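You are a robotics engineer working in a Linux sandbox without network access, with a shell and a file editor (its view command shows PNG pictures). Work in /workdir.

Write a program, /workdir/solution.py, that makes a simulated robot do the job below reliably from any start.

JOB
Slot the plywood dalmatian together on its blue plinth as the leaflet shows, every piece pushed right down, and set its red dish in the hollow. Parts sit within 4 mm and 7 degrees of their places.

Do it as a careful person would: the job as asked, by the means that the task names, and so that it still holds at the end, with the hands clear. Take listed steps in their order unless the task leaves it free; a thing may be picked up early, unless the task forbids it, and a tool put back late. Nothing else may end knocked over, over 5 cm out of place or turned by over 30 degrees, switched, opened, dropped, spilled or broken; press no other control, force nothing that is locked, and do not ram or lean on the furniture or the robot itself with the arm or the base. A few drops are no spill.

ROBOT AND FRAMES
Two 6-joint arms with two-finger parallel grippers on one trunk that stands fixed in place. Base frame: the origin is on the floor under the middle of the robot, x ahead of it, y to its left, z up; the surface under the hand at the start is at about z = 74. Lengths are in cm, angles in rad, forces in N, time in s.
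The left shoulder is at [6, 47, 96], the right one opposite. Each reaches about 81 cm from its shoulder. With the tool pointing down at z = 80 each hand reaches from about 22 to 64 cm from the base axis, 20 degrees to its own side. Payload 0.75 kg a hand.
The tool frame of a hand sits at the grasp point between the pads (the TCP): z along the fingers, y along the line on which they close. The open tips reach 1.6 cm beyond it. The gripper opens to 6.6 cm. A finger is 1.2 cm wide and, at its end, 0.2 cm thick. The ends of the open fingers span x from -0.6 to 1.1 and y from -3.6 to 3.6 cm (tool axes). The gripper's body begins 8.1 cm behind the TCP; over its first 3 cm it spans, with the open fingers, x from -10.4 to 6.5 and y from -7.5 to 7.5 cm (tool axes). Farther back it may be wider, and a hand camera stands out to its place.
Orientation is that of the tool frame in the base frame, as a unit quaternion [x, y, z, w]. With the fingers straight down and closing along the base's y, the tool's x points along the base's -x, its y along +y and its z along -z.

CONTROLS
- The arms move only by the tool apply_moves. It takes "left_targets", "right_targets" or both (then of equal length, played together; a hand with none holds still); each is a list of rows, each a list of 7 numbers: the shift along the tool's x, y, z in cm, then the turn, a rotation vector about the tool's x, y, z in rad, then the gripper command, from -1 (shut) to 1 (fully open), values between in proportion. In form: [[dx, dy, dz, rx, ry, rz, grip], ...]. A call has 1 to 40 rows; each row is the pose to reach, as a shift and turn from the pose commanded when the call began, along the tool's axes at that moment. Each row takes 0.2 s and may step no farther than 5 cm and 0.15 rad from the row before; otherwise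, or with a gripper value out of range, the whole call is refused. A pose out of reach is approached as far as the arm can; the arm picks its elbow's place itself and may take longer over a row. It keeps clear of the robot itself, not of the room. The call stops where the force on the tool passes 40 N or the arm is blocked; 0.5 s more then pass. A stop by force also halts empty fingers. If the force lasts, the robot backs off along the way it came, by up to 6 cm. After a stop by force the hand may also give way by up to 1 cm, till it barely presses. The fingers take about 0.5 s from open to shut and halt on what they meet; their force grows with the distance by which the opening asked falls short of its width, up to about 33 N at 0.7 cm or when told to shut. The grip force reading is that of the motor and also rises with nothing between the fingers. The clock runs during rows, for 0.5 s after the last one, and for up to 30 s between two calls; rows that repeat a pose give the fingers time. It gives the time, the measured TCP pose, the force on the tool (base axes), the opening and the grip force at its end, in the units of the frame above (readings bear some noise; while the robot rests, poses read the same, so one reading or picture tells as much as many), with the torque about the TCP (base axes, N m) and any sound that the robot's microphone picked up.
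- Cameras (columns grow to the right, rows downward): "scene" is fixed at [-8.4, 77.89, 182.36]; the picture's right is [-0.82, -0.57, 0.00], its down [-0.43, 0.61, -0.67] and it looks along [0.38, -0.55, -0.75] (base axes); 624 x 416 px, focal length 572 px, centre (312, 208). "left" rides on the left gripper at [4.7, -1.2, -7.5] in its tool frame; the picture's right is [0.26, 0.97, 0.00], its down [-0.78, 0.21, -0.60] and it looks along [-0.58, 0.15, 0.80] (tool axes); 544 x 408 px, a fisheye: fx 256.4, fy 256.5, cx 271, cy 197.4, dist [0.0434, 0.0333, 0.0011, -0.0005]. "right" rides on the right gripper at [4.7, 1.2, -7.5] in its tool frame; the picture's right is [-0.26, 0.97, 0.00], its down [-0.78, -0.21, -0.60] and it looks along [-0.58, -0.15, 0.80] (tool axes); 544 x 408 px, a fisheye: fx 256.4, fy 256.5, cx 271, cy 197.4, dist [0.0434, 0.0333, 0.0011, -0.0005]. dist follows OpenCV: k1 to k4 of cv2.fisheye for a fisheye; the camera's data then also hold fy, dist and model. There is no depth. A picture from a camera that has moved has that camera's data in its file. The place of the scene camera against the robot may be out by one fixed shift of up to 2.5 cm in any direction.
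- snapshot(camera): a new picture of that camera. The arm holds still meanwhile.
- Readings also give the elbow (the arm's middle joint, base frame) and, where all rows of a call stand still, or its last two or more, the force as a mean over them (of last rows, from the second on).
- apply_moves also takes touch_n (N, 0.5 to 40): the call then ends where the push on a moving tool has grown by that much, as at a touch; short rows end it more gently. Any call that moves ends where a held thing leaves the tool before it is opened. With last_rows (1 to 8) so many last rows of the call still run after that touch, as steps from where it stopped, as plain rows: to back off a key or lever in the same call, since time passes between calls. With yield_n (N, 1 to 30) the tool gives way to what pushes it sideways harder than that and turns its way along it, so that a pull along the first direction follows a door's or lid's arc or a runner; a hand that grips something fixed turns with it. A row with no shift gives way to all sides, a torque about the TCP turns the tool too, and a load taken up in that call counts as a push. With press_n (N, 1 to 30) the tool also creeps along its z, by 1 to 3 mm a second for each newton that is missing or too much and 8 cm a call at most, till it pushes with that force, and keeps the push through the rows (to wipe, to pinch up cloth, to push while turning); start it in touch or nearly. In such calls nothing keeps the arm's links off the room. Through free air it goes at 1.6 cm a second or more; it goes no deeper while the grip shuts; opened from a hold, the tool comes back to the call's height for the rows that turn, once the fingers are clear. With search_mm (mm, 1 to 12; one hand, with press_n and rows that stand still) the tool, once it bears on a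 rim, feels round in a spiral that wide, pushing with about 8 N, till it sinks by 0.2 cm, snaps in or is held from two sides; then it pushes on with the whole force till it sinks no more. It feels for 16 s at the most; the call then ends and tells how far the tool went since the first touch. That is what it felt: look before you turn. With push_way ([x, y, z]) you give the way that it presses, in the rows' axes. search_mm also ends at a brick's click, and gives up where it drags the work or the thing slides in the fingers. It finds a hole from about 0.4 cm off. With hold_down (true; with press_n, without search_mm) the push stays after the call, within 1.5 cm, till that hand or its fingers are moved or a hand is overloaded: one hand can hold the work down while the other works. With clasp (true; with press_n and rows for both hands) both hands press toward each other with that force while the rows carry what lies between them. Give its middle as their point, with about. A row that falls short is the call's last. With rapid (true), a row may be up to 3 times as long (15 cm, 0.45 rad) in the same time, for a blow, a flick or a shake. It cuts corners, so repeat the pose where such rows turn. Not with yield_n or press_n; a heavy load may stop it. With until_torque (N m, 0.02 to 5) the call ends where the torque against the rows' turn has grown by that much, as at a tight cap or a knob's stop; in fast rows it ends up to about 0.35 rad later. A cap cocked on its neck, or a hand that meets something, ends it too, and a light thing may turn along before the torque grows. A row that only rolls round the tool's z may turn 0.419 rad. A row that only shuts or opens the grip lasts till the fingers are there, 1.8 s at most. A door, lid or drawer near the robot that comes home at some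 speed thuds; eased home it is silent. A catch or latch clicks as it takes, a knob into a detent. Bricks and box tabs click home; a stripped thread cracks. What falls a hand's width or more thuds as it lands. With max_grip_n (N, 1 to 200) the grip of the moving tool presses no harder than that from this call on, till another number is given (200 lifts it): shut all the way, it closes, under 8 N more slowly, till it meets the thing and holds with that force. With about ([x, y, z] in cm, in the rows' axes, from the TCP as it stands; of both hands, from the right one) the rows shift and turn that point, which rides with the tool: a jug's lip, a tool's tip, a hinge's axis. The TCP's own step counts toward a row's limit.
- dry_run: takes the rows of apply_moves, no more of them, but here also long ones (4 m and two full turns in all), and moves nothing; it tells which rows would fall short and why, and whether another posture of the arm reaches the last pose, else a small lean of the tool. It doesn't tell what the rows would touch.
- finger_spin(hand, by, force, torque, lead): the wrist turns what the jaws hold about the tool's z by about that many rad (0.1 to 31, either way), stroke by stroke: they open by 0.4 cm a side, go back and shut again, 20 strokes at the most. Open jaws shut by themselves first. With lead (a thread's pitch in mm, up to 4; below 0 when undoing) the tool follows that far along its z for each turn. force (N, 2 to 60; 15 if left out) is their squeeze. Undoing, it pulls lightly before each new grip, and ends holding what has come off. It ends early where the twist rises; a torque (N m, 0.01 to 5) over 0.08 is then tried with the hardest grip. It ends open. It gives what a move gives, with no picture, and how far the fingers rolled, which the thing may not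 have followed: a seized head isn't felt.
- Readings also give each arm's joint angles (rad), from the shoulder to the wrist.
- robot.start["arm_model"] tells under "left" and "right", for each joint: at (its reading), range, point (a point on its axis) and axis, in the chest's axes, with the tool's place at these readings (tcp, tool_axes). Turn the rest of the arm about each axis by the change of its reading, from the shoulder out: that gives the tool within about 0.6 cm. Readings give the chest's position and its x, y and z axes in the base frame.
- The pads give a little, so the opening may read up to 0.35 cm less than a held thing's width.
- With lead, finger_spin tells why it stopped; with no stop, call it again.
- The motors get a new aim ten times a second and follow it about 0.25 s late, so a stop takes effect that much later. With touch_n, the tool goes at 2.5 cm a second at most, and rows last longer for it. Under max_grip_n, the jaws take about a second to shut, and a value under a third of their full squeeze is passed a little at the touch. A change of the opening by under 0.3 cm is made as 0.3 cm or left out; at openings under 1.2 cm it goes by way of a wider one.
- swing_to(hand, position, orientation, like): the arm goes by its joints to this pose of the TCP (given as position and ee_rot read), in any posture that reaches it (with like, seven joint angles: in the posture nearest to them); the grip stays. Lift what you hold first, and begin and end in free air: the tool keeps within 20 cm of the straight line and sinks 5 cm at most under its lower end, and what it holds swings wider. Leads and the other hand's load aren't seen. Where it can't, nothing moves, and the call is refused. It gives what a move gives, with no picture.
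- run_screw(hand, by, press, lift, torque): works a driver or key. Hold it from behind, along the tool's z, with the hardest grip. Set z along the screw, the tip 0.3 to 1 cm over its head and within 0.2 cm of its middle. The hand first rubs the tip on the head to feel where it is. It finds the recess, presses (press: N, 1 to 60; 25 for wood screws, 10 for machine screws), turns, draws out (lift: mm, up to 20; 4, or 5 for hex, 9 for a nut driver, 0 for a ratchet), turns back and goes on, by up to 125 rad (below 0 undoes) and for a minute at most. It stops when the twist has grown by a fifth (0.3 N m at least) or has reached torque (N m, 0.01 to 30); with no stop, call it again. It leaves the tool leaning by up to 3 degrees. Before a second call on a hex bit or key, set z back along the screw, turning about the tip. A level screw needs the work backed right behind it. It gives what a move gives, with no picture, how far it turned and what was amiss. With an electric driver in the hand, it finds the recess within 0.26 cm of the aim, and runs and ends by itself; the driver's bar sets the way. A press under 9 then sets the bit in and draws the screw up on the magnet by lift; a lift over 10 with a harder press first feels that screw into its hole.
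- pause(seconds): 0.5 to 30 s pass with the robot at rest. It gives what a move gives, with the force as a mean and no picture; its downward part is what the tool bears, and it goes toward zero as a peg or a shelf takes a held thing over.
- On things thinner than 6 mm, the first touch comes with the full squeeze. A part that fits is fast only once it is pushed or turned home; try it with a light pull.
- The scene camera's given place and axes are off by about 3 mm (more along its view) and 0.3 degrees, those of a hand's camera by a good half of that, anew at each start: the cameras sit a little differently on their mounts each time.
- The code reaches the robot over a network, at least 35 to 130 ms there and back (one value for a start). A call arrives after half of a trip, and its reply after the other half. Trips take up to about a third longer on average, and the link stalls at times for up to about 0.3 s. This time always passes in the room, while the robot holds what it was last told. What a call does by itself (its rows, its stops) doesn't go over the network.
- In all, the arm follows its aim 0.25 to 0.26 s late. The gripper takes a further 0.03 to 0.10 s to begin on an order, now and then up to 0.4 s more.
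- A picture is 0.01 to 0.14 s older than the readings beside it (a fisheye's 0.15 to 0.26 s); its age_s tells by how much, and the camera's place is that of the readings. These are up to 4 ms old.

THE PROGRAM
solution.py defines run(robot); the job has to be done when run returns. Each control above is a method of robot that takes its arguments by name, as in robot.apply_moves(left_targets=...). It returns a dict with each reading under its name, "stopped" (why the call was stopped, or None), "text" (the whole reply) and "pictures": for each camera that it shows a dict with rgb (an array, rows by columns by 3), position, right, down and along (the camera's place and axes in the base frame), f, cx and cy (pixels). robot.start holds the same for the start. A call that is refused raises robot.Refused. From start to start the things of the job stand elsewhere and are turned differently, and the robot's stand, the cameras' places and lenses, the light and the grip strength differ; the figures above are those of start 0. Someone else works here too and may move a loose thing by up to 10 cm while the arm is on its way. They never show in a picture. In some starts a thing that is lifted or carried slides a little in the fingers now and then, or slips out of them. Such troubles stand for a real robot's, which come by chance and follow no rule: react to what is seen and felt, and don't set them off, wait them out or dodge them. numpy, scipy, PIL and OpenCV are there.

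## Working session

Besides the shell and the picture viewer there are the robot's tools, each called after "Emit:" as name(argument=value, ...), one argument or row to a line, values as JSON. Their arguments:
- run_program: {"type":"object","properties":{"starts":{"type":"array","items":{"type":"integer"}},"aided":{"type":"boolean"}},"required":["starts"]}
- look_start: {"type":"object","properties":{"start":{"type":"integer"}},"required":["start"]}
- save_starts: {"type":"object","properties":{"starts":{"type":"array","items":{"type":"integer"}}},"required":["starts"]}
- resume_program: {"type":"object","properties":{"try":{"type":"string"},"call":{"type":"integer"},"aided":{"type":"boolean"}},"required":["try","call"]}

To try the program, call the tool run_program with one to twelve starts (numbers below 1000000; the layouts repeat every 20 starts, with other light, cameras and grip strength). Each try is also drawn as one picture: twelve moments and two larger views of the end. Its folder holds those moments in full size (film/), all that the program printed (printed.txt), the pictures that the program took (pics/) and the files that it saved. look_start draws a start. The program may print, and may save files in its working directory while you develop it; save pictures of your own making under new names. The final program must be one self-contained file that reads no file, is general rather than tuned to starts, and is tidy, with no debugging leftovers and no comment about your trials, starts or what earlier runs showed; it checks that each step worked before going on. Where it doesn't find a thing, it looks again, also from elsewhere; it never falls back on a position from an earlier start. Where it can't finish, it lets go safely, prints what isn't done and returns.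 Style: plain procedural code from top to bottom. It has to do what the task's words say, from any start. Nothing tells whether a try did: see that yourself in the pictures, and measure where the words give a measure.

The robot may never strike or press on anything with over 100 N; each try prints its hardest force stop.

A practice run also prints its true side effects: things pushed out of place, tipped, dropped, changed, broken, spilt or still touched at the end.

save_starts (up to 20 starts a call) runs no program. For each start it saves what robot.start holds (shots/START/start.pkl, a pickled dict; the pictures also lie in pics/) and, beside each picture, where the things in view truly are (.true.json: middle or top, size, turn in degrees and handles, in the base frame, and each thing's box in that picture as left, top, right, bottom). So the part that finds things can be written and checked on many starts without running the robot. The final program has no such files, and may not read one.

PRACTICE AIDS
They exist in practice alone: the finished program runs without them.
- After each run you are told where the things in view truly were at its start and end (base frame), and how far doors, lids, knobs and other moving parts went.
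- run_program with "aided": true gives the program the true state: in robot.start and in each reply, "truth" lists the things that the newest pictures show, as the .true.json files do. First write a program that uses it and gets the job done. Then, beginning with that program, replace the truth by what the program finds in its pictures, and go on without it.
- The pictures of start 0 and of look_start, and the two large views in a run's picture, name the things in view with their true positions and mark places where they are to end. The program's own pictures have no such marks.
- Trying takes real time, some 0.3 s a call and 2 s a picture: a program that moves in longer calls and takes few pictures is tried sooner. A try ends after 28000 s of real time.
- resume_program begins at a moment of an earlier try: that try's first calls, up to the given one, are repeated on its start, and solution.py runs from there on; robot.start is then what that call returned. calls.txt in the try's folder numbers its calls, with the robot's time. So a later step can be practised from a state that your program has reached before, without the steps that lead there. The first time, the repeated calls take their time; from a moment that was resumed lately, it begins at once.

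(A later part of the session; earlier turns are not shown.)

```bash
cd /workdir; ls; ls dev; wc -l dev/p*.py; cat dev/mk.sh; cat dev/p0_head.py dev/p1_vision.py
```

```text
__pycache__
dev
pics
runs
shots
solution.py
start0
base0.py
drift.py
ed.py
faces.py
feas.py
feas2.py
jl.py
kin.py
lib.py
mk.sh
off.py
p0_head.py
p1_vision.py
p2_arm.py
p3_parts.py
p4_motion.py
p5_world.py
p6_plan.py
p7_push.py
p8_build.py
pushes.py
refit.py
refit2.py
replay.py
reshow.py
rows.py
show.py
simpush.py
slides.py
sum.sh
t1.py
t2.py
t3.py
t4.py
t5.py
t6.py
t7.py
tbase.py
tlog.py
view.py
   11 dev/p0_head.py
  362 dev/p1_vision.py
   76 dev/p2_arm.py
  177 dev/p3_parts.py
  107 dev/p4_motion.py
  254 dev/p5_world.py
  201 dev/p6_plan.py
  193 dev/p7_push.py
  454 dev/p8_build.py
   17 dev/pushes.py
 1852 total
cd /workdir/dev; cat p0_head.py p1_vision.py p2_arm.py p3_parts.py p4_motion.py p5_world.py p6_plan.py $(ls p7_*.py 2>/dev/null) p8_build.py tlog.py $1 > ../solution.py; python3 -m py_compile ../solution.py
import cv2
import numpy as np
from scipy import ndimage, sparse
from scipy.spatial.transform import Rotation as Rot

TABLE_Z = 74.0
PIXEL = 0.0
EDGE_NOISE = 1.2
BLOOM = 0.45
HANDS = ('left', 'right')

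# ---------------------------------------------------------------- geometry

def turn(axis, degrees):
    return Rot.from_euler(axis, degrees, degrees=True).as_matrix()


def pose(position=(0, 0, 0), rotation=np.eye(3)):
    T = np.eye(4)
    T[:3, :3], T[:3, 3] = rotation, position
    return T


def inv(T):
    return pose(-T[:3, :3].T @ T[:3, 3], T[:3, :3].T)


def apply(T, points):
    return np.asarray(points, float) @ T[:3, :3].T + T[:3, 3]


def nudge(d):
    """The pose of a shift d[:3] and a rotation vector d[3:]."""
    return pose(d[:3], Rot.from_rotvec(d[3:]).as_matrix())


def gap(A, B):
    """Shift and rotation vector from pose A to pose B, in A's axes."""
    D = inv(A) @ B
    return np.r_[D[:3, 3], Rot.from_matrix(D[:3, :3]).as_rotvec()]


def unit(v):
    return v / np.maximum(np.linalg.norm(v, axis=-1, keepdims=True), 1e-9)


def spread(cm, degrees):
    return np.r_[np.ones(3) * cm, np.radians(np.ones(3) * degrees)]


# ---------------------------------------------------------------- shapes

COLOURS = {
    'unknown': (90, 90, 90), 'mat': (68, 112, 95), 'blue': (90, 145, 215), 'blue side': (42, 85, 135),
    'blue slot': (30, 50, 85), 'hollow': (70, 115, 175), 'wood': (190, 145, 92), 'wood side': (125, 85, 45),
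    'wood slot': (60, 42, 28), 'white': (145, 141, 134), 'cut': (88, 65, 50), 'spot': (38, 36, 36),
    'red': (130, 34, 30), 'stud': (150, 105, 35), 'black': (38, 34, 34), 'tan': (120, 92, 50),
    'dish rim': (175, 52, 48), 'dish': (110, 18, 16)}
LABEL = {name: k for k, name in enumerate(COLOURS)}
TONE_AXES = np.array([(1, 1, 1), (1, 0, -1), (1, -2, 1)]).T / np.sqrt([3, 2, 6]) * (0.75, 1.5, 1.5)
SHARPNESS = (0.75, 0.45, 0.45)


def tone(rgb):
    """Brightness and two hues on a log scale. Brightness, which shadows change, counts less."""
    return (np.log(rgb + 25.0) @ TONE_AXES).astype(np.float32)


LOG_COLOURS = tone(np.array(list(COLOURS.values())))


def circle(u, v, radius, n=20):
    a = np.arange(n) * 2 * np.pi / n
    return np.c_[u + radius * np.cos(a), v + radius * np.sin(a)]


def rectangle(u, v, width, height):
    return np.array([(-1, -1), (1, -1), (1, 1), (-1, 1)]) * (width / 2, height / 2) + (u, v)


def along_outline(outline, step):
    """Points spaced along a closed outline, with its direction at each."""
    points, ways = [], []
    for a, b in zip(outline, np.roll(outline, -1, 0)):
        n = max(1, round(np.linalg.norm(b - a) / step))
        points += [a + (b - a) * (k + 0.5) / n for k in range(n)]
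        ways += [unit(b - a)] * n
    return np.array(points), np.array(ways)


def make_shape(outline, thick, face, side, marks=(), step=0.15, faces=2):
    """A slab: an outline in (u, v), thick along w, with coloured marks. A symmetric one looks alike from behind."""
    outline = np.array(outline, float)
    low, high = outline.min(0), outline.max(0)
    flip = -1 if np.allclose(np.sort(outline[:, 0]), np.sort(-outline[:, 0])) else 1
    cell = 0.02
    chart = np.zeros(np.ceil((high - low)[::-1] / cell).astype(int) + 2, np.uint8)
    points, ways = [], []
    for line, label, pitch in [(outline, face, step)] + [(m, name, min(step, 0.2)) for m, name in marks]:
        inside = chart > 0
        cv2.fillPoly(chart, [np.round((line - low) / cell * 8).astype(np.int32)], LABEL[label], shift=3)
        if line is not outline:
            chart[~inside] = 0
        p, t = along_outline(line, pitch)
        for w, sense in [(thick / 2, 1), (-thick / 2, flip)][:faces]:
            points.append(np.c_[p * (sense, 1), np.full(len(p), w)])
            ways.append(np.c_[t * (sense, 1), np.zeros(len(p))])
    if len(outline) == 4:
        points.append([(u, v, w * thick) for u, v in outline for w in np.linspace(-0.35, 0.35, 5)])
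        ways.append([(0, 0, 1)] * 20)
    return {'outline': outline, 'low': np.r_[low, -thick / 2], 'high': np.r_[high, thick / 2], 'cell': cell,
            'chart': chart, 'flip': flip, 'side': LABEL[side], 'points': np.concatenate(points),
            'ways': np.concatenate(ways)}


def cast(origin, rays, bodies):
    """Distance, colour label and body number of what each ray meets first."""
    far = np.full(len(rays), 500.0)
    label = np.zeros(len(rays), int)
    owner = np.full(len(rays), -1)
    t = (TABLE_Z - origin[2]) / np.minimum(rays[:, 2], -1e-6)
    far[t < far], label[t < 500] = t[t < far], LABEL['mat']
    slabs = [(number, slab, T @ pose((0, 0, w))) for number, (shape, T) in enumerate(bodies)
             for slab, w in [(shape, 0)] + shape.get('feet', [])]
    for number, shape, T in slabs:
        o, d = apply(inv(T), origin), rays @ T[:3, :3]
        d = np.where(np.abs(d) < 1e-9, 1e-9, d)
        a, b = (shape['low'] - o) / d, (shape['high'] - o) / d
        first, last = np.minimum(a, b), np.maximum(a, b)
        k = np.nonzero((first.max(1) < last.min(1)) & (last.min(1) > 0) & (first.max(1) < far))[0]
        if not len(k):
            continue
        d, t0, t1 = d[k], first[k, 2], last[k, 2]
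        on_face = (o[:2] + t0[:, None] * d[:, :2]) * (shape['flip'] if o[2] < 0 else 1, 1)
        cell = np.round((on_face - shape['low'][:2]) / shape['cell'])
        within = (cell >= 0).all(1) & (cell < shape['chart'].shape[::-1]).all(1) & (t0 > 0)
        cell = np.where(within[:, None], cell, 0).astype(int)
        met = np.where(within, shape['chart'][cell[:, 1], cell[:, 0]], 0)
        t = np.where(met > 0, t0, np.inf)
        m = np.nonzero(met == 0)[0]
        if len(m):
            start = shape['outline'] - o[:2]
            edge = np.roll(start, -1, 0) - start
            cross = d[m, :1] * edge[:, 1] - d[m, 1:2] * edge[:, 0] + 1e-12
            s = (start[:, 0] * edge[:, 1] - start[:, 1] * edge[:, 0]) / cross
            f = (start[:, 0] * d[m, 1:2] - start[:, 1] * d[m, :1]) / cross
            good = (f >= 0) & (f <= 1) & (s > np.maximum(t0[m, None], 0)) & (s < t1[m, None])
            t[m], met[m] = np.where(good, s, np.inf).min(1), shape['side']
        nearer = t < far[k]
        k = k[nearer]
        far[k], label[k], owner[k] = t[nearer], met[nearer], number
    return far, label, owner


# ---------------------------------------------------------------- cameras

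def to_pixels(lens, X):
    """Pixels of points given in the camera's axes."""
    r = np.maximum(np.hypot(X[..., 0], X[..., 1]), 1e-9)
    t = np.arctan2(r, X[..., 2])
    if 'dist' in lens:
        k, t2 = lens['dist'], np.minimum(t * t, 2.5)
        scale = t * (1 + t2 * (k[0] + t2 * (k[1] + t2 * (k[2] + t2 * k[3])))) / r
    else:
        scale = np.tan(np.minimum(t, 1.5)) / r
    return np.stack([lens['cx'] + PIXEL + lens['f'] * scale * X[..., 0],
                     lens['cy'] + PIXEL + lens.get('fy', lens['f']) * scale * X[..., 1]], -1)


def to_rays(lens, pixels):
    """Unit rays in the camera's axes through these pixels."""
    q = (pixels - (lens['cx'] + PIXEL, lens['cy'] + PIXEL)) / (lens['f'], lens.get('fy', lens['f']))
    r = np.maximum(np.linalg.norm(q, axis=-1), 1e-9)
    t = np.arctan(r)
    if 'dist' in lens:
        k = lens['dist']
        grid = np.linspace(0, 1.5, 600)
        t = np.interp(r, grid * (1 + grid ** 2 * (k[0] + grid ** 2 * (k[1] + grid ** 2 * (k[2] + grid ** 2 * k[3])))), grid)
    return np.concatenate([q * (np.sin(t) / r)[..., None], np.cos(t)[..., None]], -1)


def camera_pose(picture):
    axes = np.array([picture['right'], picture['down'], picture['along']], float).T
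    return pose(picture['position'], Rot.from_matrix(axes).as_matrix())


FINGER_HULLS = [
    np.array([(0.85, 0, 1.7), (0.85, 0.2, 1.7), (0.05, 0, 1.7), (0.05, 0.2, 1.7), (2.1, 0.2, -3.5), (2.1, 2.0, -3.5),
              (-2.7, 0.4, -5.5), (-2.7, 2.5, -5.5)]),
    np.array([(x, y, z) for x, z in [(2.6, -5.7), (2.75, -4.7), (2.2, -3.75), (1.2, -3.4), (-2.7, -5.5), (-2.7, -8)]
              for y in (0.2, 2.7)] + [(1.6, 0.2, -8), (1.6, 3.6, -8)])]


def free_pixels(picture, mount=None, opening=0.0):
    """Where the picture shows the room: not its rim, nor the hand's own fingers."""
    rows, columns = picture['rgb'].shape[:2]
    free = np.zeros((rows, columns), np.uint8)
    free[4:-4, 4:-4] = 1
    if mount is not None:
        v, u = np.mgrid[:rows, :columns]
        free[(np.hypot(u - picture['cx'], v - picture['cy']) > 288) | (v > 375)] = 0
        fingers = np.zeros_like(free)
        for side in (-1, 1):
            for hull in FINGER_HULLS:
                P = apply(inv(mount), hull * (1, side, 1) + (0, side * opening / 2, 0))
                P = ((P[:, None] + P[None]) / 2).reshape(-1, 3)
                cv2.fillConvexPoly(fingers, cv2.convexHull(to_pixels(picture, P).astype(np.int32)), 1)
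        free[cv2.dilate(fingers, np.ones((11, 11), np.uint8)) > 0] = 0
    return free > 0


# ---------------------------------------------------------------- fitting shapes to a picture

def read_at(image, pixels):
    p = pixels.astype(np.float32)
    return cv2.remap(image, p[..., 0], p[..., 1], cv2.INTER_LINEAR, borderMode=cv2.BORDER_REPLICATE)


def seen_edges(view, camera, bodies, wanted):
    """The edge points of the wanted bodies that the camera should see, with the step in colour across each."""
    lens, back = view['picture'], inv(camera)
    local = np.concatenate([bodies[k][0]['points'] for k in wanted])
    way = np.concatenate([bodies[k][0]['ways'] @ bodies[k][1][:3, :3].T for k in wanted])
    world = np.concatenate([apply(bodies[k][1], bodies[k][0]['points']) for k in wanted])
    owner = np.concatenate([np.full(len(bodies[k][0]['points']), k) for k in wanted])
    pixel = to_pixels(lens, apply(back, world))
    tangent = (to_pixels(lens, apply(back, world + 0.01 * way)) - pixel) * 100
    at = np.clip(np.round(pixel).astype(int), 0, np.array(view['free'].shape[::-1]) - 1)
    k = np.nonzero(view['free'][at[:, 1], at[:, 0]])[0]
    sight = world[k] - camera[:3, 3]
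    k = k[cast(camera[:3, 3], unit(sight), bodies)[0] > np.linalg.norm(sight, axis=1) - 0.06]
    heading = (np.arctan2(tangent[k, 1], tangent[k, 0]) // 0.8).astype(int) + 4
    k = k[np.unique(((at[k, 0] // 2) * 1000 + at[k, 1] // 2) * 10 + heading, return_index=True)[1]]
    normal = unit(tangent[k])[:, ::-1] * (1, -1)
    across = pixel[k, None] + normal[:, None] * np.array([-1.3, 1.3, -2.8, 2.8])[:, None]
    rays = to_rays(lens, across.reshape(-1, 2)) @ camera[:3, :3].T
    label = cast(camera[:3, 3], rays, bodies)[1].reshape(-1, 4)
    sides = LOG_COLOURS[label[:, :2]]
    step = (sides[:, 1] - sides[:, 0]) * SHARPNESS
    size = np.linalg.norm(step, axis=1)
    scatter = np.array([0.33, 0.085, 0.05]) ** 2 + (0.4 * step) ** 2 + (np.abs(sides).max(1) * (0, 0.13, 0.13)) ** 2
    worth = np.minimum(size / 0.45, 1) ** 2 * 0.4 ** (label[:, :2] != label[:, 2:]).sum(1)
    edges = {'local': local[k], 'owner': owner[k], 'normal': normal, 'step': step, 'scatter': scatter,
             'worth': worth, 'label': label[:, :2]}
    return {key: values[(size > 0.17) & (label > 0).all(1)] for key, values in edges.items()}


def edge_motion(view, camera, bodies, edges, loose):
    """Pixels of the edge points, and how they move as the camera and each loose body are nudged."""
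    X = np.zeros((len(edges['owner']), 3))
    J = np.zeros((len(X), 3, 6 + 6 * len(loose)))
    for k in np.unique(edges['owner']):
        m = edges['owner'] == k
        X[m] = apply(inv(camera) @ bodies[k][1], edges['local'][m])
    for column, (frame, members) in enumerate([(view['pivot'], None)] + loose):
        m = np.ones(len(X), bool) if members is None else np.isin(edges['owner'], members)
        F = frame if members is None else inv(camera) @ frame
        block = np.zeros((m.sum(), 3, 6))
        block[:, :, :3] = F[:3, :3]
        block[:, :, 3:] = np.cross(F[:3, :3].T[None], (X[m] - F[:3, 3])[:, None]).transpose(0, 2, 1)
        J[m, :, 6 * column:6 * column + 6] = -block if members is None else block
    pixel = to_pixels(view['picture'], X)
    D = np.stack([(to_pixels(view['picture'], X + 1e-3 * e) - pixel) * 1e3 for e in np.eye(3)], -1)
    return pixel, D @ J


def muted(step):
    """A step in colour with its brightness capped, as a face in the light may be far brighter than usual."""
    return np.concatenate([0.8 * np.tanh(step[..., :1] / 0.8), step[..., 1:]], -1)


def match_edges(view, pixel, edges, reach):
    """How far along its normal each edge point finds its edge in the picture, and how clear that edge is."""
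    s = np.arange(-np.ceil(reach) - 2, np.ceil(reach) + 2.1, 0.5)
    normal = edges['normal']
    line = pixel[:, None] + normal[:, None] * s[:, None]
    side = normal[:, None, ::-1] * (0.8, -0.8)
    profile = (read_at(view['log'], line + side) + read_at(view['log'], line - side)) / 2
    change = profile[:, 4:] - profile[:, :-4]
    s = s[2:-2]
    unlike = ((muted(change) - muted(edges['step'][:, None])) ** 2 / edges['scatter'][:, None]).sum(2)
    size = np.linalg.norm(change, axis=2)
    clear = np.clip(size / 0.12 - 0.4, 0, 1) * np.minimum(3 * np.exp(-unlike / 2), 1)
    clear *= read_at(view['free'].astype(np.float32), line[:, 2:-2]) > 0.5
    peak = (size[:, 1:-1] >= size[:, :-2]) & (size[:, 1:-1] > size[:, 2:])
    score = peak * (clear * np.tanh(size / 0.3) * np.exp(-0.5 * (s / (0.8 * reach)) ** 2))[:, 1:-1]
    k, n = score.argmax(1) + 1, np.arange(len(pixel))
    a, b, c = size[n, k - 1], size[n, k], size[n, k + 1]
    shift = s[k] + 0.25 * np.clip((a - c) / np.minimum(a - 2 * b + c, -1e-6), -1, 1)
    shift += BLOOM * change[n, k, 0] * np.abs(change[n, k, 0])
    return shift, clear[n, k] * (score.max(1) > 0)


def coarse_search(view, pixel, motion, edges, sigma):
    """The nudge within about sigma that lays the edge points best on edges of the picture."""
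    rng = np.random.default_rng(0)
    k = rng.permutation(len(pixel))[:350]
    pixel, motion = pixel[k], motion[k]
    template = (edges['normal'][k, :, None] * unit(edges['step'][k])[:, None]).reshape(-1, 6).astype(np.float32)
    size = np.linalg.norm(edges['step'][k], axis=1)
    mean, root = np.zeros(len(sigma)), np.diag(sigma)
    rows, columns = view['free'].shape
    for _ in range(9):
        wobble = np.sqrt(np.mean(np.sum((motion @ root) ** 2, axis=(1, 2))))
        if wobble < 1.2:
            break
        blur = float(np.clip(wobble / 5, 1.0, 5.0))
        soft = cv2.GaussianBlur(view['log'], (0, 0), blur)
        slope = np.concatenate([np.gradient(soft, axis=1), np.gradient(soft, axis=0)], 2) * (2.5 * blur + 1)
        slope *= view['free'][..., None]
        tries = mean + rng.standard_normal((1200, len(sigma))) @ root.T
        at = np.round(pixel + np.einsum('nij,kj->kni', motion, tries)).astype(int)
        found = slope[np.clip(at[..., 1], 0, rows - 1), np.clip(at[..., 0], 0, columns - 1)]
        score = np.tanh(np.einsum('knc,nc->kn', found, template) / (1.1 * size)).mean(1)
        score -= 0.002 * ((tries / sigma) ** 2).sum(1)
        best = tries[np.argsort(-score)[:30]]
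        mean = best[:10].mean(0)
        root = np.linalg.cholesky(0.8 * np.cov(best.T) + 0.15 * root @ root.T)
    return mean


def fit(view, camera, camera_sigma, bodies, wanted, loose=(), search=True):
    """Moves the camera and the loose groups of bodies until the wanted bodies' edges lie on the picture's.

    bodies: (shape, pose) pairs. loose: (frame, body numbers, sigma) for each group that may be off as one.
    Gives the camera, the bodies, each body's count of edge points and of those found, and the remaining doubt.
    """
    sigma = np.concatenate([camera_sigma] + [group[2] for group in loose]) + 1e-6
    x = np.zeros(len(sigma))

    def placed():
        moved, frames = list(bodies), []
        for n, (frame, members, _) in reversed(list(enumerate(loose))):
            shift = frame @ nudge(x[6 * n + 6:6 * n + 12]) @ inv(frame)
            frames = [(shift @ f if set(m) <= set(members) else f, m) for f, m in frames]
            frames.insert(0, (shift @ frame, members))
            for k in members:
                moved[k] = (moved[k][0], shift @ moved[k][1])
        return camera @ view['pivot'] @ nudge(x[:6]) @ inv(view['pivot']), moved, frames

    result = {'camera': camera, 'frames': [group[0] for group in loose], 'bodies': list(bodies),
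              'doubt': np.diag(sigma ** 2), 'hits': np.zeros(len(bodies)), 'count': np.zeros(len(bodies))}
    for stage, reach in enumerate([0] * search + [6, 4, 3, 2.5, 2, 2, 1.5, 1.5]):
        now, moved, frames = placed()
        if stage in (0, 1, 3, 6):
            edges = seen_edges(view, now, moved, wanted)
        if len(edges['owner']) < 12:
            return result
        pixel, motion = edge_motion(view, now, moved, edges, frames)
        if reach == 0:
            x += coarse_search(view, pixel, motion, edges, sigma)
            continue
        shift, clear = match_edges(view, pixel, edges, reach)
        A = np.einsum('ni,nij->nj', edges['normal'], motion)
        step = np.zeros(len(x))
        for _ in range(4):
            weight = clear / (1 + ((shift - A @ step) / (0.25 * reach)) ** 2) ** 2 / EDGE_NOISE ** 2
            H = A.T @ (A * weight[:, None]) + np.diag(sigma ** -2)
            step = np.linalg.solve(H, A.T @ (weight * shift) - x / sigma ** 2)
        x += step
    now, moved, frames = placed()
    hit = (clear > 0.3) & (np.abs(shift - A @ step) < 1.1)
    count = np.bincount(edges['owner'], edges['worth'], len(bodies))
    result.update(camera=now, frames=[f for f, _ in frames], bodies=moved, count=count, edges=edges, hit=hit,
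                  hits=np.bincount(edges['owner'], hit * edges['worth'], len(bodies)),
                  doubt=np.linalg.inv(H), pixel=pixel, rest=shift - A @ step)
    return result


def make_view(picture, mount=None, opening=0.0):
    smooth = cv2.GaussianBlur(picture['rgb'].astype(np.float32), (0, 0), 0.5)
    return {'picture': picture, 'log': tone(smooth), 'free': free_pixels(picture, mount, opening),
            'pivot': np.eye(4) if mount is None else inv(mount)}
```

```bash
cd /workdir; cat dev/p2_arm.py dev/p3_parts.py dev/p4_motion.py
```

```text
# ---------------------------------------------------------------- arm kinematics

SHOULDER = {'left': np.array([6.0, 47.0, 96.0]), 'right': np.array([6.0, -47.0, 96.0])}
SENSE = {'left': -1.0, 'right': 1.0}
UPPER_ARM = np.array([5.95, 0.0, 30.0])
UPPER_LENGTH = np.linalg.norm(UPPER_ARM)
FOREARM = 30.0
HAND = 19.98
GREATEST_LEAN = 1.37
DOWN = np.diag([-1.0, 1.0, -1.0])
HAND_BALLS = np.array([(4.8, 0, -8, 1.2)] + [(x, side * y, z, radius) for side in (1, -1) for x, y, z, radius in [
    (0, 3.9, -1.7, 1.3), (0, 3.4, -4.7, 2.7), (0, 4.2, -8.5, 3.3), (-7.9, 2.6, -10.2, 2.2)]])


def chain(hand, q):
    """The tool's pose at these six joint angles, with each joint's point and axis."""
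    R, p = np.eye(3), SHOULDER[hand]
    points, axes = [], []
    for angle, axis, link in zip(q, 'zyyzyz', [0, UPPER_ARM, (0, 0, FOREARM), 0, 0, (0, 0, HAND)]):
        way = np.array([0.0, 1.0, 0.0]) if axis == 'y' else np.array([0.0, 0.0, SENSE[hand]])
        points.append(p)
        axes.append(R @ way)
        R = R @ Rot.from_rotvec(way * angle).as_matrix()
        p = p + R @ (np.zeros(3) + link)
    return pose(p, R), np.array(points), np.array(axes)


def wrist_of(hand, T):
    """The wrist's place from the shoulder, for one pose of the tool or many."""
    return T[..., :3, 3] - HAND * T[..., :3, 2] - SHOULDER[hand]


def spare_stretch(hand, T):
    """How much farther the wrist could go, with the upper arm leaning no more than it may."""
    x, y, z = np.moveaxis(wrist_of(hand, T), -1, 0)
    out = np.hypot(x, y)
    lean = np.minimum(np.arctan2(out, z), GREATEST_LEAN)
    return FOREARM - np.hypot(out - UPPER_LENGTH * np.sin(lean), z - UPPER_LENGTH * np.cos(lean))


def off_body(T):
    """The hand's distance from the robot's platform and from the feet of its arms."""
    x, y, z = np.moveaxis(T[..., :3, :] @ np.c_[HAND_BALLS[:, :3], np.ones(len(HAND_BALLS))].T, -2, 0)
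    platform = np.maximum(x - 17.8, 0) ** 2 + np.maximum(z - 82.6, 0) ** 2
    feet = np.maximum(np.hypot(x - 6, np.abs(y) - 47) - 9.5, 0) ** 2 + np.maximum(z - 104, 0) ** 2
    return (np.sqrt(np.minimum(platform, feet)) - HAND_BALLS[:, 3]).min(-1)


def spare_room(hand, T):
    return np.minimum(spare_stretch(hand, T), 4 * (off_body(T) - 1.2))


def joints_for(hand, T):
    """Joint angles with the elbow up; a pose too far off gives those of the straight arm."""
    x, y, z = np.moveaxis(wrist_of(hand, T), -1, 0)
    offset = np.arctan2(UPPER_ARM[0], UPPER_ARM[2])
    cosine = (x * x + y * y + z * z - UPPER_LENGTH ** 2 - FOREARM ** 2) / (2 * UPPER_LENGTH * FOREARM)
    bend, swing = np.arccos(np.clip(cosine, -1, 1)), np.arctan2(y, x)
    lift = np.arctan2(np.hypot(x, y), z) - np.arctan2(FOREARM * np.sin(bend), UPPER_LENGTH + FOREARM * np.cos(bend))
    a, b, c = np.moveaxis(T[..., :3, :3], (-2, -1), (0, 1))
    a, b = np.cos(swing) * a + np.sin(swing) * b, np.cos(swing) * b - np.sin(swing) * a
    a, c = np.cos(lift + bend) * a - np.sin(lift + bend) * c, np.cos(lift + bend) * c + np.sin(lift + bend) * a
    s = SENSE[hand]
    return np.stack([s * swing, lift - offset, bend + offset, s * np.arctan2(b[2], a[2]),
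                     np.arccos(np.clip(c[2], -1, 1)), s * np.arctan2(c[1], -c[0])], -1)


def leaning(position, bearing, tilt):
    """A tool pose that points down, with the camera toward the bearing and the wrist tilted that way (degrees)."""
    return pose(position, turn('z', bearing - 180) @ turn('y', -tilt) @ DOWN)


def bearing_of(way):
    return np.degrees(np.arctan2(way[1], way[0]))


# ---------------------------------------------------------------- the kit

def pairs(text):
    return [tuple(float(x) for x in pair.split(',')) for pair in text.split()]


def mirrored(text):
    """A symmetric outline from its right half."""
    half = pairs(text)
    return half + [(-u, v) for u, v in reversed(half) if u > 0]


def slot(u, mouth, floor):
    """A chamfered slot in an outline that runs anticlockwise."""
    s = np.sign(floor - mouth)
    return [(u - 0.36 * s, mouth), (u - 0.215 * s, mouth + 0.28 * s), (u - 0.215 * s, floor),
            (u + 0.215 * s, floor), (u + 0.215 * s, mouth + 0.28 * s), (u + 0.36 * s, mouth)]


def spots(text, colour='spot'):
    """Ellipses, each given by its middle, its two radii and the angle of the first."""
    return [(circle(0, 0, 1) * (a, b) @ turn('z', angle)[:2, :2].T + (u, v), colour)
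            for u, v, a, b, angle in pairs(text)]


def plywood(outline, face='white', marks=()):
    return make_shape(outline, 0.4, face, 'cut', marks)


def dish_shape():
    """A round slab with the rim drawn on it, over a slightly wider foot."""
    top = make_shape(circle(0, 0, 2.15, 32), 2.4, 'dish rim', 'dish', [(circle(0, 0, 1.85, 32), 'dish')], faces=1)
    foot = make_shape(circle(0, 0, 2.28, 32), 0.8, 'dish', 'dish', faces=1)
    return dict(top, feet=[(foot, -0.8)], points=np.r_[top['points'], foot['points'] - (0, 0, 1.6)],
                ways=np.r_[top['ways'], foot['ways']])


SHAPES = {
    'front legs': plywood(mirrored(
        '.95,6.75 1.12,6.65 1.2,6.45 1.2,2.25 .96,1.97 .9,1.83 .9,1.15 1.25,1.15 1.25,.31 1.45,0 2.44,0 2.65,.31 '
        '2.65,1.15 3,1.15 3,1.75 2.86,2.04 2.6,2.28 2.6,7.5 2.7,8 2.7,9.62 2.64,10 2.37,10.5 1.96,10.81 1.41,10.95 '
        '.36,10.95 .215,10.67 .215,9.15'),
        marks=spots('1.9,3.57,.28,.34,166 -1.89,5.15,.33,.39,12 1.69,7.75,.33,.39,122 -1.5,9.13,.42,.49,105')),
    'hind legs': plywood(mirrored(
        '.41,6.75 .61,6.56 .77,5.94 1.06,5.38 1.34,5.09 1.7,4.78 1.7,2.3 1.4,2.01 1.3,1.85 1.3,1.15 1.7,1.15 1.7,.31 '
        '1.9,0 2.9,0 3.1,.31 3.1,1.15 3.5,1.15 3.5,1.74 3.42,1.97 3.28,2.11 2.9,2.3 2.9,5.63 3.06,6.07 3.22,6.73 '
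        '3.29,7.57 3.23,8.38 3.02,9.14 2.71,9.73 2.21,10.19 2.09,10.47 1.95,10.66 1.66,10.87 1.31,10.95 .36,10.95 '
        '.215,10.67 .215,9.15'),
        marks=spots('-2.29,3.75,.29,.34,101 2,6.75,.42,.49,9 -2,8.13,.5,.59,170 1.4,9.54,.33,.39,51')),
    'backbone': plywood(
        pairs('-11,6.4 -10.62,2.37 -9.45,0') + slot(-6, 0, 2) + slot(7.2, 0, 2) + pairs('10.8,0 10.98,2.85 10.78,3')
        + slot(9.4, 3, 1.6) + pairs('7.87,3 7.6,3.9 7.4,4')
        + [p for u in (5, 2.8, 0.6, -1.6, -3.8) for p in slot(u, 4, 2)] + pairs('-5.8,4 -6.54,6.2 -6.7,6.4')
        + slot(-8.4, 6.4, 5),
        marks=spots('-.54,1,.41,.49,63 3.86,1,.41,.49,175 8.35,1.22,.33,.38,129 -4.92,1.2,.41,.49,131 '
                    '-9.21,2,.5,.59,42 1.66,2.6,.33,.39,29 -2.73,2.8,.33,.39,99 6.06,2.82,.33,.39,138 '
                    '-7.42,4.4,.41,.49,97')),
    'large rib': plywood(mirrored(
        '.215,3 .215,.28 .36,0 1.19,0 1.63,.07 2.05,.24 2.35,.46 2.69,.9 2.86,1.35 2.9,1.66 2.9,4.2 2.86,4.63 '
        '2.68,5.14 2.4,5.49 2.05,5.77 1.61,5.95 1.21,6'),
        marks=spots('-1.49,1.61,.33,.39,106 1.8,2.41,.5,.59,144 -.2,4,.25,.29,45 -1.7,4.2,.55,.64,58 1.2,5,.38,.44,7')),
    'small rib': plywood(mirrored(
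        '.215,1.8 .215,.28 .36,0 1.2,.02 1.56,.15 1.74,.29 1.99,.62 2.1,1 2.1,3.3 2.04,3.68 1.81,4.06 1.46,4.31 '
        '1.15,4.4'),
        marks=spots('-1.2,1.41,.37,.44,175 1.09,3.01,.46,.54,164 -.8,3.6,.25,.29,89')),
    'collar': plywood(mirrored(
        '.215,1.2 .215,.28 .36,0 1.2,0 1.78,.17 2,.4 2.17,.72 2.3,1.2 2.3,3.93 2.15,4.49 1.98,4.75 1.71,4.96 1.3,5.1 '
        '.36,5.1 .215,4.82 .215,3.9'), 'red', spots('1.4,2.58,.3,.3,0 -1.4,2.58,.3,.3,0', 'stud')),
    'rump': plywood(mirrored(
        '.215,1.8 .215,.28 .36,0 1.72,0 2.19,.16 2.46,.42 2.59,.74 2.59,2.47 2.47,2.94 1.56,5.08 1.34,5.33 1.07,5.46 '
        '.73,5.5 .36,5.5 .215,5.22 .215,4.4'),
        marks=spots('1.59,1.02,.29,.34,99 -1.4,2.01,.5,.59,128 1.19,3.21,.33,.39,6')),
    'tail': plywood(
        pairs('-1.55,.15 -1.43,0') + slot(-0.47, 0, 1.25)
        + pairs('.95,0 1.09,.1 1.09,2 1.33,2.73 1.48,3.27 1.55,3.98 1.54,4.44 1.39,5.19 1.17,5.69 .77,6.38 .45,6.6 '
                '.24,6.59 .06,6.48 .02,6.27 .33,5.73 .52,5.25 .59,4.68 .5,3.98 .39,3.6 .15,3.1 -.31,2.5 -.63,2.2 '
                '-.93,2.01 -1.49,1.96 -1.55,1.78'),
        marks=spots('.63,3,.34,.4,73 1.04,4.58,.26,.3,166 .45,6.15,.42,.42,0')),
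    'head': plywood(
        pairs('-3.83,4.43 -3.9,4.06 -3.89,3.27 -3.77,2.92 -3.51,2.66 -3.28,2.56 -2.9,2.53 -.95,2.53 -.62,2.32 -.49,2 '
              '-.49,0') + slot(1.92, 0, 1.4)
        + pairs('3.52,0 3.52,3.11 3.59,3.41 3.79,3.77 3.9,4.48 3.78,5.11 3.42,5.74 2.88,6.21 2.18,6.52')
        + slot(1.53, 6.58, 5) + pairs('.5,6.51 -.2,6.2 -.66,5.83 -1.12,5.14 -1.31,4.94 -1.51,4.85')
        + slot(-2.27, 4.84, 4.34) + pairs('-3.21,4.84 -3.46,4.78 -3.69,4.62'),
        marks=spots('1.01,1.64,.42,.5,20 -.88,3.34,.21,.25,120 2.92,3.63,.42,.5,97 -3.6,4.26,.45,.5,153 .03,5.03,.32,.32,0')),
    'bone': plywood(mirrored(
        '.215,1.4 .215,1 .36,.75 1.6,.75 1.65,.3 1.9,.06 2.25,0 2.6,.1 2.9,.4 3,.78 2.9,1.15 2.7,1.45 2.9,1.75 3,2.12 '
        '2.9,2.5 2.6,2.8 2.25,2.9 1.9,2.84 1.65,2.6 1.6,2.15'), 'tan'),
    'ears': plywood(mirrored(
        '.215,1.95 .215,1.07 .36,.8 1.26,.8 1.4,.67 1.68,.26 2,.02 2.6,0 2.79,.11 3,.43 3.13,.87 3.19,1.43 3.13,2.11 '
        '2.98,2.77 2.65,3.49 2.35,3.85 2.06,4.06 1.7,4.1 1.43,4.04 1.14,4.1'), 'black'),
    'dish': dish_shape(),
    'plinth': make_shape(
        rectangle(0, 0, 30, 13), 2.8, 'blue', 'blue side',
        [(rectangle(u, side * v, 0.68, 1.68), 'blue slot') for u, v in ((-6.4, 1.95), (6.8, 2.4)) for side in (1, -1)]
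        + [(circle(-11.17, -3.29, 2.35, 32), 'hollow')], 0.3),
    'rack': make_shape(rectangle(0, 0, 24, 21), 2.4, 'wood', 'wood side', step=0.3)}

UPRIGHT = turn('x', 90)

# Each rack's pieces, with their places (u, v) on it.
RACKS = {
    'left rack': {'hind legs': (-7.2, 8.25), 'front legs': (1.0, 8.25), 'rump': (8.2, 8.25),
                  'large rib a': (-7.15, 0.75), 'small rib a': (0.85, 0.75), 'large rib b': (8.1, 0.75),
                  'ears': (-7.2, -6.75), 'large rib c': (1.05, -6.75), 'small rib b': (8.2, -6.75)},
    'right rack': {'backbone': (0.0, 8.25), 'head': (-6.2, 0.75), 'tail': (2.2, 0.75), 'collar': (8.45, 0.75),
                   'bone': (-6.25, -6.75), 'dish': (5.0, -5.8)}}


def kind_of(name):
    return name[:-2] if 'rib' in name else name.split()[-1] if 'rack' in name else name


def racked(rack, name):
    """A piece's pose on its rack."""
    u, v = RACKS[rack][name]
    return pose((u, v, 1.2)) if name == 'dish' else pose((u, v, 0), UPRIGHT)


# The leaflet's steps. For each piece: its place (u, z) on the plinth and the pieces that it slots into.
STEPS = {
    'dish': (-11.17, 2.0, ()),
    'front legs': (-6.4, 0.25, ()),
    'hind legs': (6.8, 0.25, ()),
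    'backbone': (-0.4, 7.4, ('front legs', 'hind legs')),
    'large rib a': (-4.2, 6.4, ('backbone',)),
    'large rib b': (-2.0, 6.4, ('backbone',)),
    'large rib c': (0.2, 6.4, ('backbone',)),
    'small rib a': (2.4, 7.6, ('backbone',)),
    'small rib b': (4.6, 7.6, ('backbone',)),
    'collar': (-8.8, 11.2, ('backbone',)),
    'rump': (9.0, 7.2, ('backbone',)),
    'tail': (9.47, 10.35, ('rump',)),
    'head': (-10.72, 13.7, ('collar',)),
    'bone': (-12.99, 16.64, ('head',)),
    'ears': (-9.19, 16.75, ('head',))}

# For each kind of piece: the points (u, v) that have to meet their slots, and the heights above its place at
# which it can catch on a rim: first where the two slots' mouths meet, then where a mouth meets a slot's floor.
JOINTS = {
    'dish': ([(2, 0), (0, 2), (-2, 0), (0, -2)], [0.6]), 'front legs': ([(-1.95, 0), (1.95, 0)], [1.15]),
    'hind legs': ([(-2.4, 0), (2.4, 0)], [1.15]), 'backbone': ([(-6, 2), (7.2, 2)], [3.8, 2.0]),
    'large rib': ([(0, 3)], [5.0, 3.0, 2.0]), 'small rib': ([(0, 1.8)], [3.8, 2.0]),
    'collar': ([(0, 1.2)], [2.6, 1.4]), 'rump': ([(0, 1.8)], [3.2, 1.8]), 'tail': ([(-0.47, 1.25)], [2.35, 1.25]),
    'head': ([(1.92, 1.4)], [2.6, 1.4]), 'bone': ([(0, 1.4)], [1.15, 0.65]), 'ears': ([(0, 1.95)], [2.73, 1.58])}
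LENGTHWISE = ('backbone', 'tail', 'head')
HOLLOW_V = -3.29

# Where the fingertips go on each kind of piece: (u, v, the way along u that the wrist leans).
GRIPS = {
    'front legs': [(0.3, 7.8, 1)], 'hind legs': [(0.3, 7.8, 1)], 'large rib': [(1.2, 3.6, 1)],
    'small rib': [(1.1, 2.2, 1)], 'collar': [(1.1, 2.7, 1)], 'rump': [(1.0, 3.1, 1)], 'ears': [(1.5, 1.7, 1)],
    'bone': [(2.0, 1.55, 1)], 'head': [(0.3, 3.8, -1), (2.2, 3.8, 1)], 'tail': [(1.2, 3.3, -1), (0.5, 3.3, 1)],
    'backbone': [(0.2, 1.65, -1), (-2.0, 1.65, -1), (-6.9, 4.0, -1), (-1.2, 1.65, 1), (3.2, 1.65, 1), (5.5, 1.65, 1)]}
FINGERTIP = np.array([0.45, 0.0, 1.65])


def seated(name, way=1):
    """A piece's pose on the plinth; a piece that stands across the dog may face either way."""
    u, z = STEPS[name][:2]
    if name == 'dish':
        return pose((u, HOLLOW_V, z), turn('z', way))
    return pose((u, 0, z), UPRIGHT if name in LENGTHWISE else turn('z', 90 * way) @ UPRIGHT)


def joint_points(name):
    return np.array([(u, v, 0) for u, v in JOINTS[kind_of(name)][0]])


def joint_frame(name):
    return pose(joint_points(name).mean(0))


def hand_for(name):
    return 'left' if name in RACKS['left rack'] else 'right'


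# ---------------------------------------------------------------- moving the soft arms

ARMS = {}
FULL_OPENING = 6.6
FRICTION_LAG = np.array([5, 12, 5, 3, 3, 5]) * 1e-3
LEAST_MOVE = np.array([1.5, 2, 2, 3, 3, 3]) * 1e-3
JOINT_NOISE = np.array([2, 2.5, 5, 3, 4, 3]) * 1e-3
STIFFNESS = np.array([63, 200, 200, 40, 70, 20]) * 100


def note_readings(reply):
    for hand in HANDS:
        arm = ARMS[hand]
        arm['read'] = pose(reply[hand + '_position'], Rot.from_quat(reply[hand + '_ee_rot']).as_matrix())
        arm['q'] = joints_for(hand, arm['read'])
        arm['opening'] = reply[hand + '_gripper_width']


def start_arms(start):
    """Each joint rests off its command by a sag, and by a lag against the way it moved: 'trail' learns both."""
    for hand in HANDS:
        ARMS[hand] = {'grip': FULL_OPENING, 'trail': np.c_[np.zeros(6), FRICTION_LAG], 'residue': np.eye(4),
                      'trail doubt': np.tile(np.diag([8e-3, 2e-3]) ** 2, (6, 1, 1)), 'way': np.zeros(6),
                      'midplane': 0.0}
    note_readings(start)
    for arm in ARMS.values():
        arm['command'] = arm['q'].copy()


def learn_trail(arm, moved, travel):
    arm['trail doubt'] += np.diag([1.2e-2, 2e-3]) ** 2 * min(travel, 0.5) + np.diag([8e-4, 2e-4]) ** 2
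    for j in np.nonzero(moved)[0]:
        h, P = np.array([1, -arm['way'][j]]), arm['trail doubt'][j]
        gain = P @ h / (h @ P @ h + JOINT_NOISE[j] ** 2)
        arm['trail'][j] += gain * (arm['q'][j] - arm['command'][j] - h @ arm['trail'][j])
        P -= np.outer(gain, h @ P)
    arm['trail'][:, 1] = np.clip(arm['trail'][:, 1], 0.6 * FRICTION_LAG, 1.7 * FRICTION_LAG)


def send(robot, hand, commands, **options):
    """Plays these joint commands, split into rows that are short enough. Tells whether they ran to their end."""
    arm = ARMS[hand]
    rows = [arm['command']]
    for q in commands:
        d = gap(chain(hand, rows[-1])[0], chain(hand, q)[0])
        n = int(max(np.linalg.norm(d[:3]) / 4, np.linalg.norm(d[3:]) / 0.12)) + 1
        rows += list(np.linspace(rows[-1], q, n + 1)[1:])
    grip = float(np.clip(2 * arm['grip'] / FULL_OPENING - 1, -1, 1))
    for first in range(1, len(rows), 40):
        base = chain(hand, arm['command'])[0]
        targets = [gap(base, chain(hand, q)[0]).tolist() + [grip] for q in rows[first:first + 40]]
        reply = robot.apply_moves(**{hand + '_targets': targets}, **options)
        note_readings(reply)
        arm['command'] = rows[first:first + 40][-1]
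        if reply['stopped'] or 'as far as' in reply['text']:
            arm['command'], arm['trail'][:, 0] = arm['q'].copy(), 0
            arm['trail doubt'][:, 0, 0] += 12e-3 ** 2
            return False
    return True


def follow(robot, hand, path, free=True, **options):
    """Moves the joints through these readings, leading each joint by its sag and lag."""
    arm = ARMS[hand]
    sag, lag = arm['trail'].T
    begin = last = arm['q']
    commands, slid = [arm['command']], np.zeros(6)
    for q in path:
        moves = np.abs(q - last) > LEAST_MOVE
        way = np.where(moves, np.sign(q - last), arm['way'])
        lead = np.where(moves, way * lag - sag, commands[-1] - last)
        if (way != arm['way']).any():
            commands.append(np.where(way != arm['way'], last + lead, commands[-1]))
        slid = np.where(way == arm['way'], slid, 0) + moves * np.abs(q - last)
        last, arm['way'] = np.where(moves, q, last), way
        commands.append(np.where(moves, q + lead, commands[-1]))
    arrived = send(robot, hand, commands[1:] + commands[-1:], **options)
    if arrived and free:
        slid = np.minimum(slid, np.abs(arm['q'] - begin) + 0.02 * (len(path) > 1))
        learn_trail(arm, slid > 3e-3, np.abs(arm['q'] - begin)[:3].sum())
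    return arrived


def shove(robot, hand, path):
    """Moves the joints through these readings against a load, adding what level force the fingertips need."""
    arm, force = ARMS[hand], np.zeros(2)
    sag, lag = arm['trail'].T
    for q in path + path[-1:] * 2:
        T, points, axes = chain(hand, q)
        lever = np.cross(axes, apply(T, FINGERTIP) - points)[:, :2]
        give = lever / STIFFNESS[:, None]
        arm['way'] = np.where(np.abs(q - arm['q']) > LEAST_MOVE, np.sign(q - arm['q']), arm['way'])
        command = q + arm['way'] * lag - sag + give @ force
        if not send(robot, hand, list(np.linspace(arm['command'], command, 4)[1:]) + [command]):
            return
        miss = apply(T, FINGERTIP) - apply(arm['read'], FINGERTIP)
        force += 0.8 * np.linalg.solve(lever.T @ give + 0.06 * np.eye(2), miss[:2])
        DEBUG('   shove', miss, force, FORCE(hand))
        if np.linalg.norm(force) > 24 or abs(miss[2]) > 1.1 or (q is path[-1] and np.linalg.norm(miss[:2]) < 0.3):
            return


def set_grip(robot, hand, opening, **options):
    ARMS[hand]['grip'] = opening
    send(robot, hand, [ARMS[hand]['command']], **options)
```

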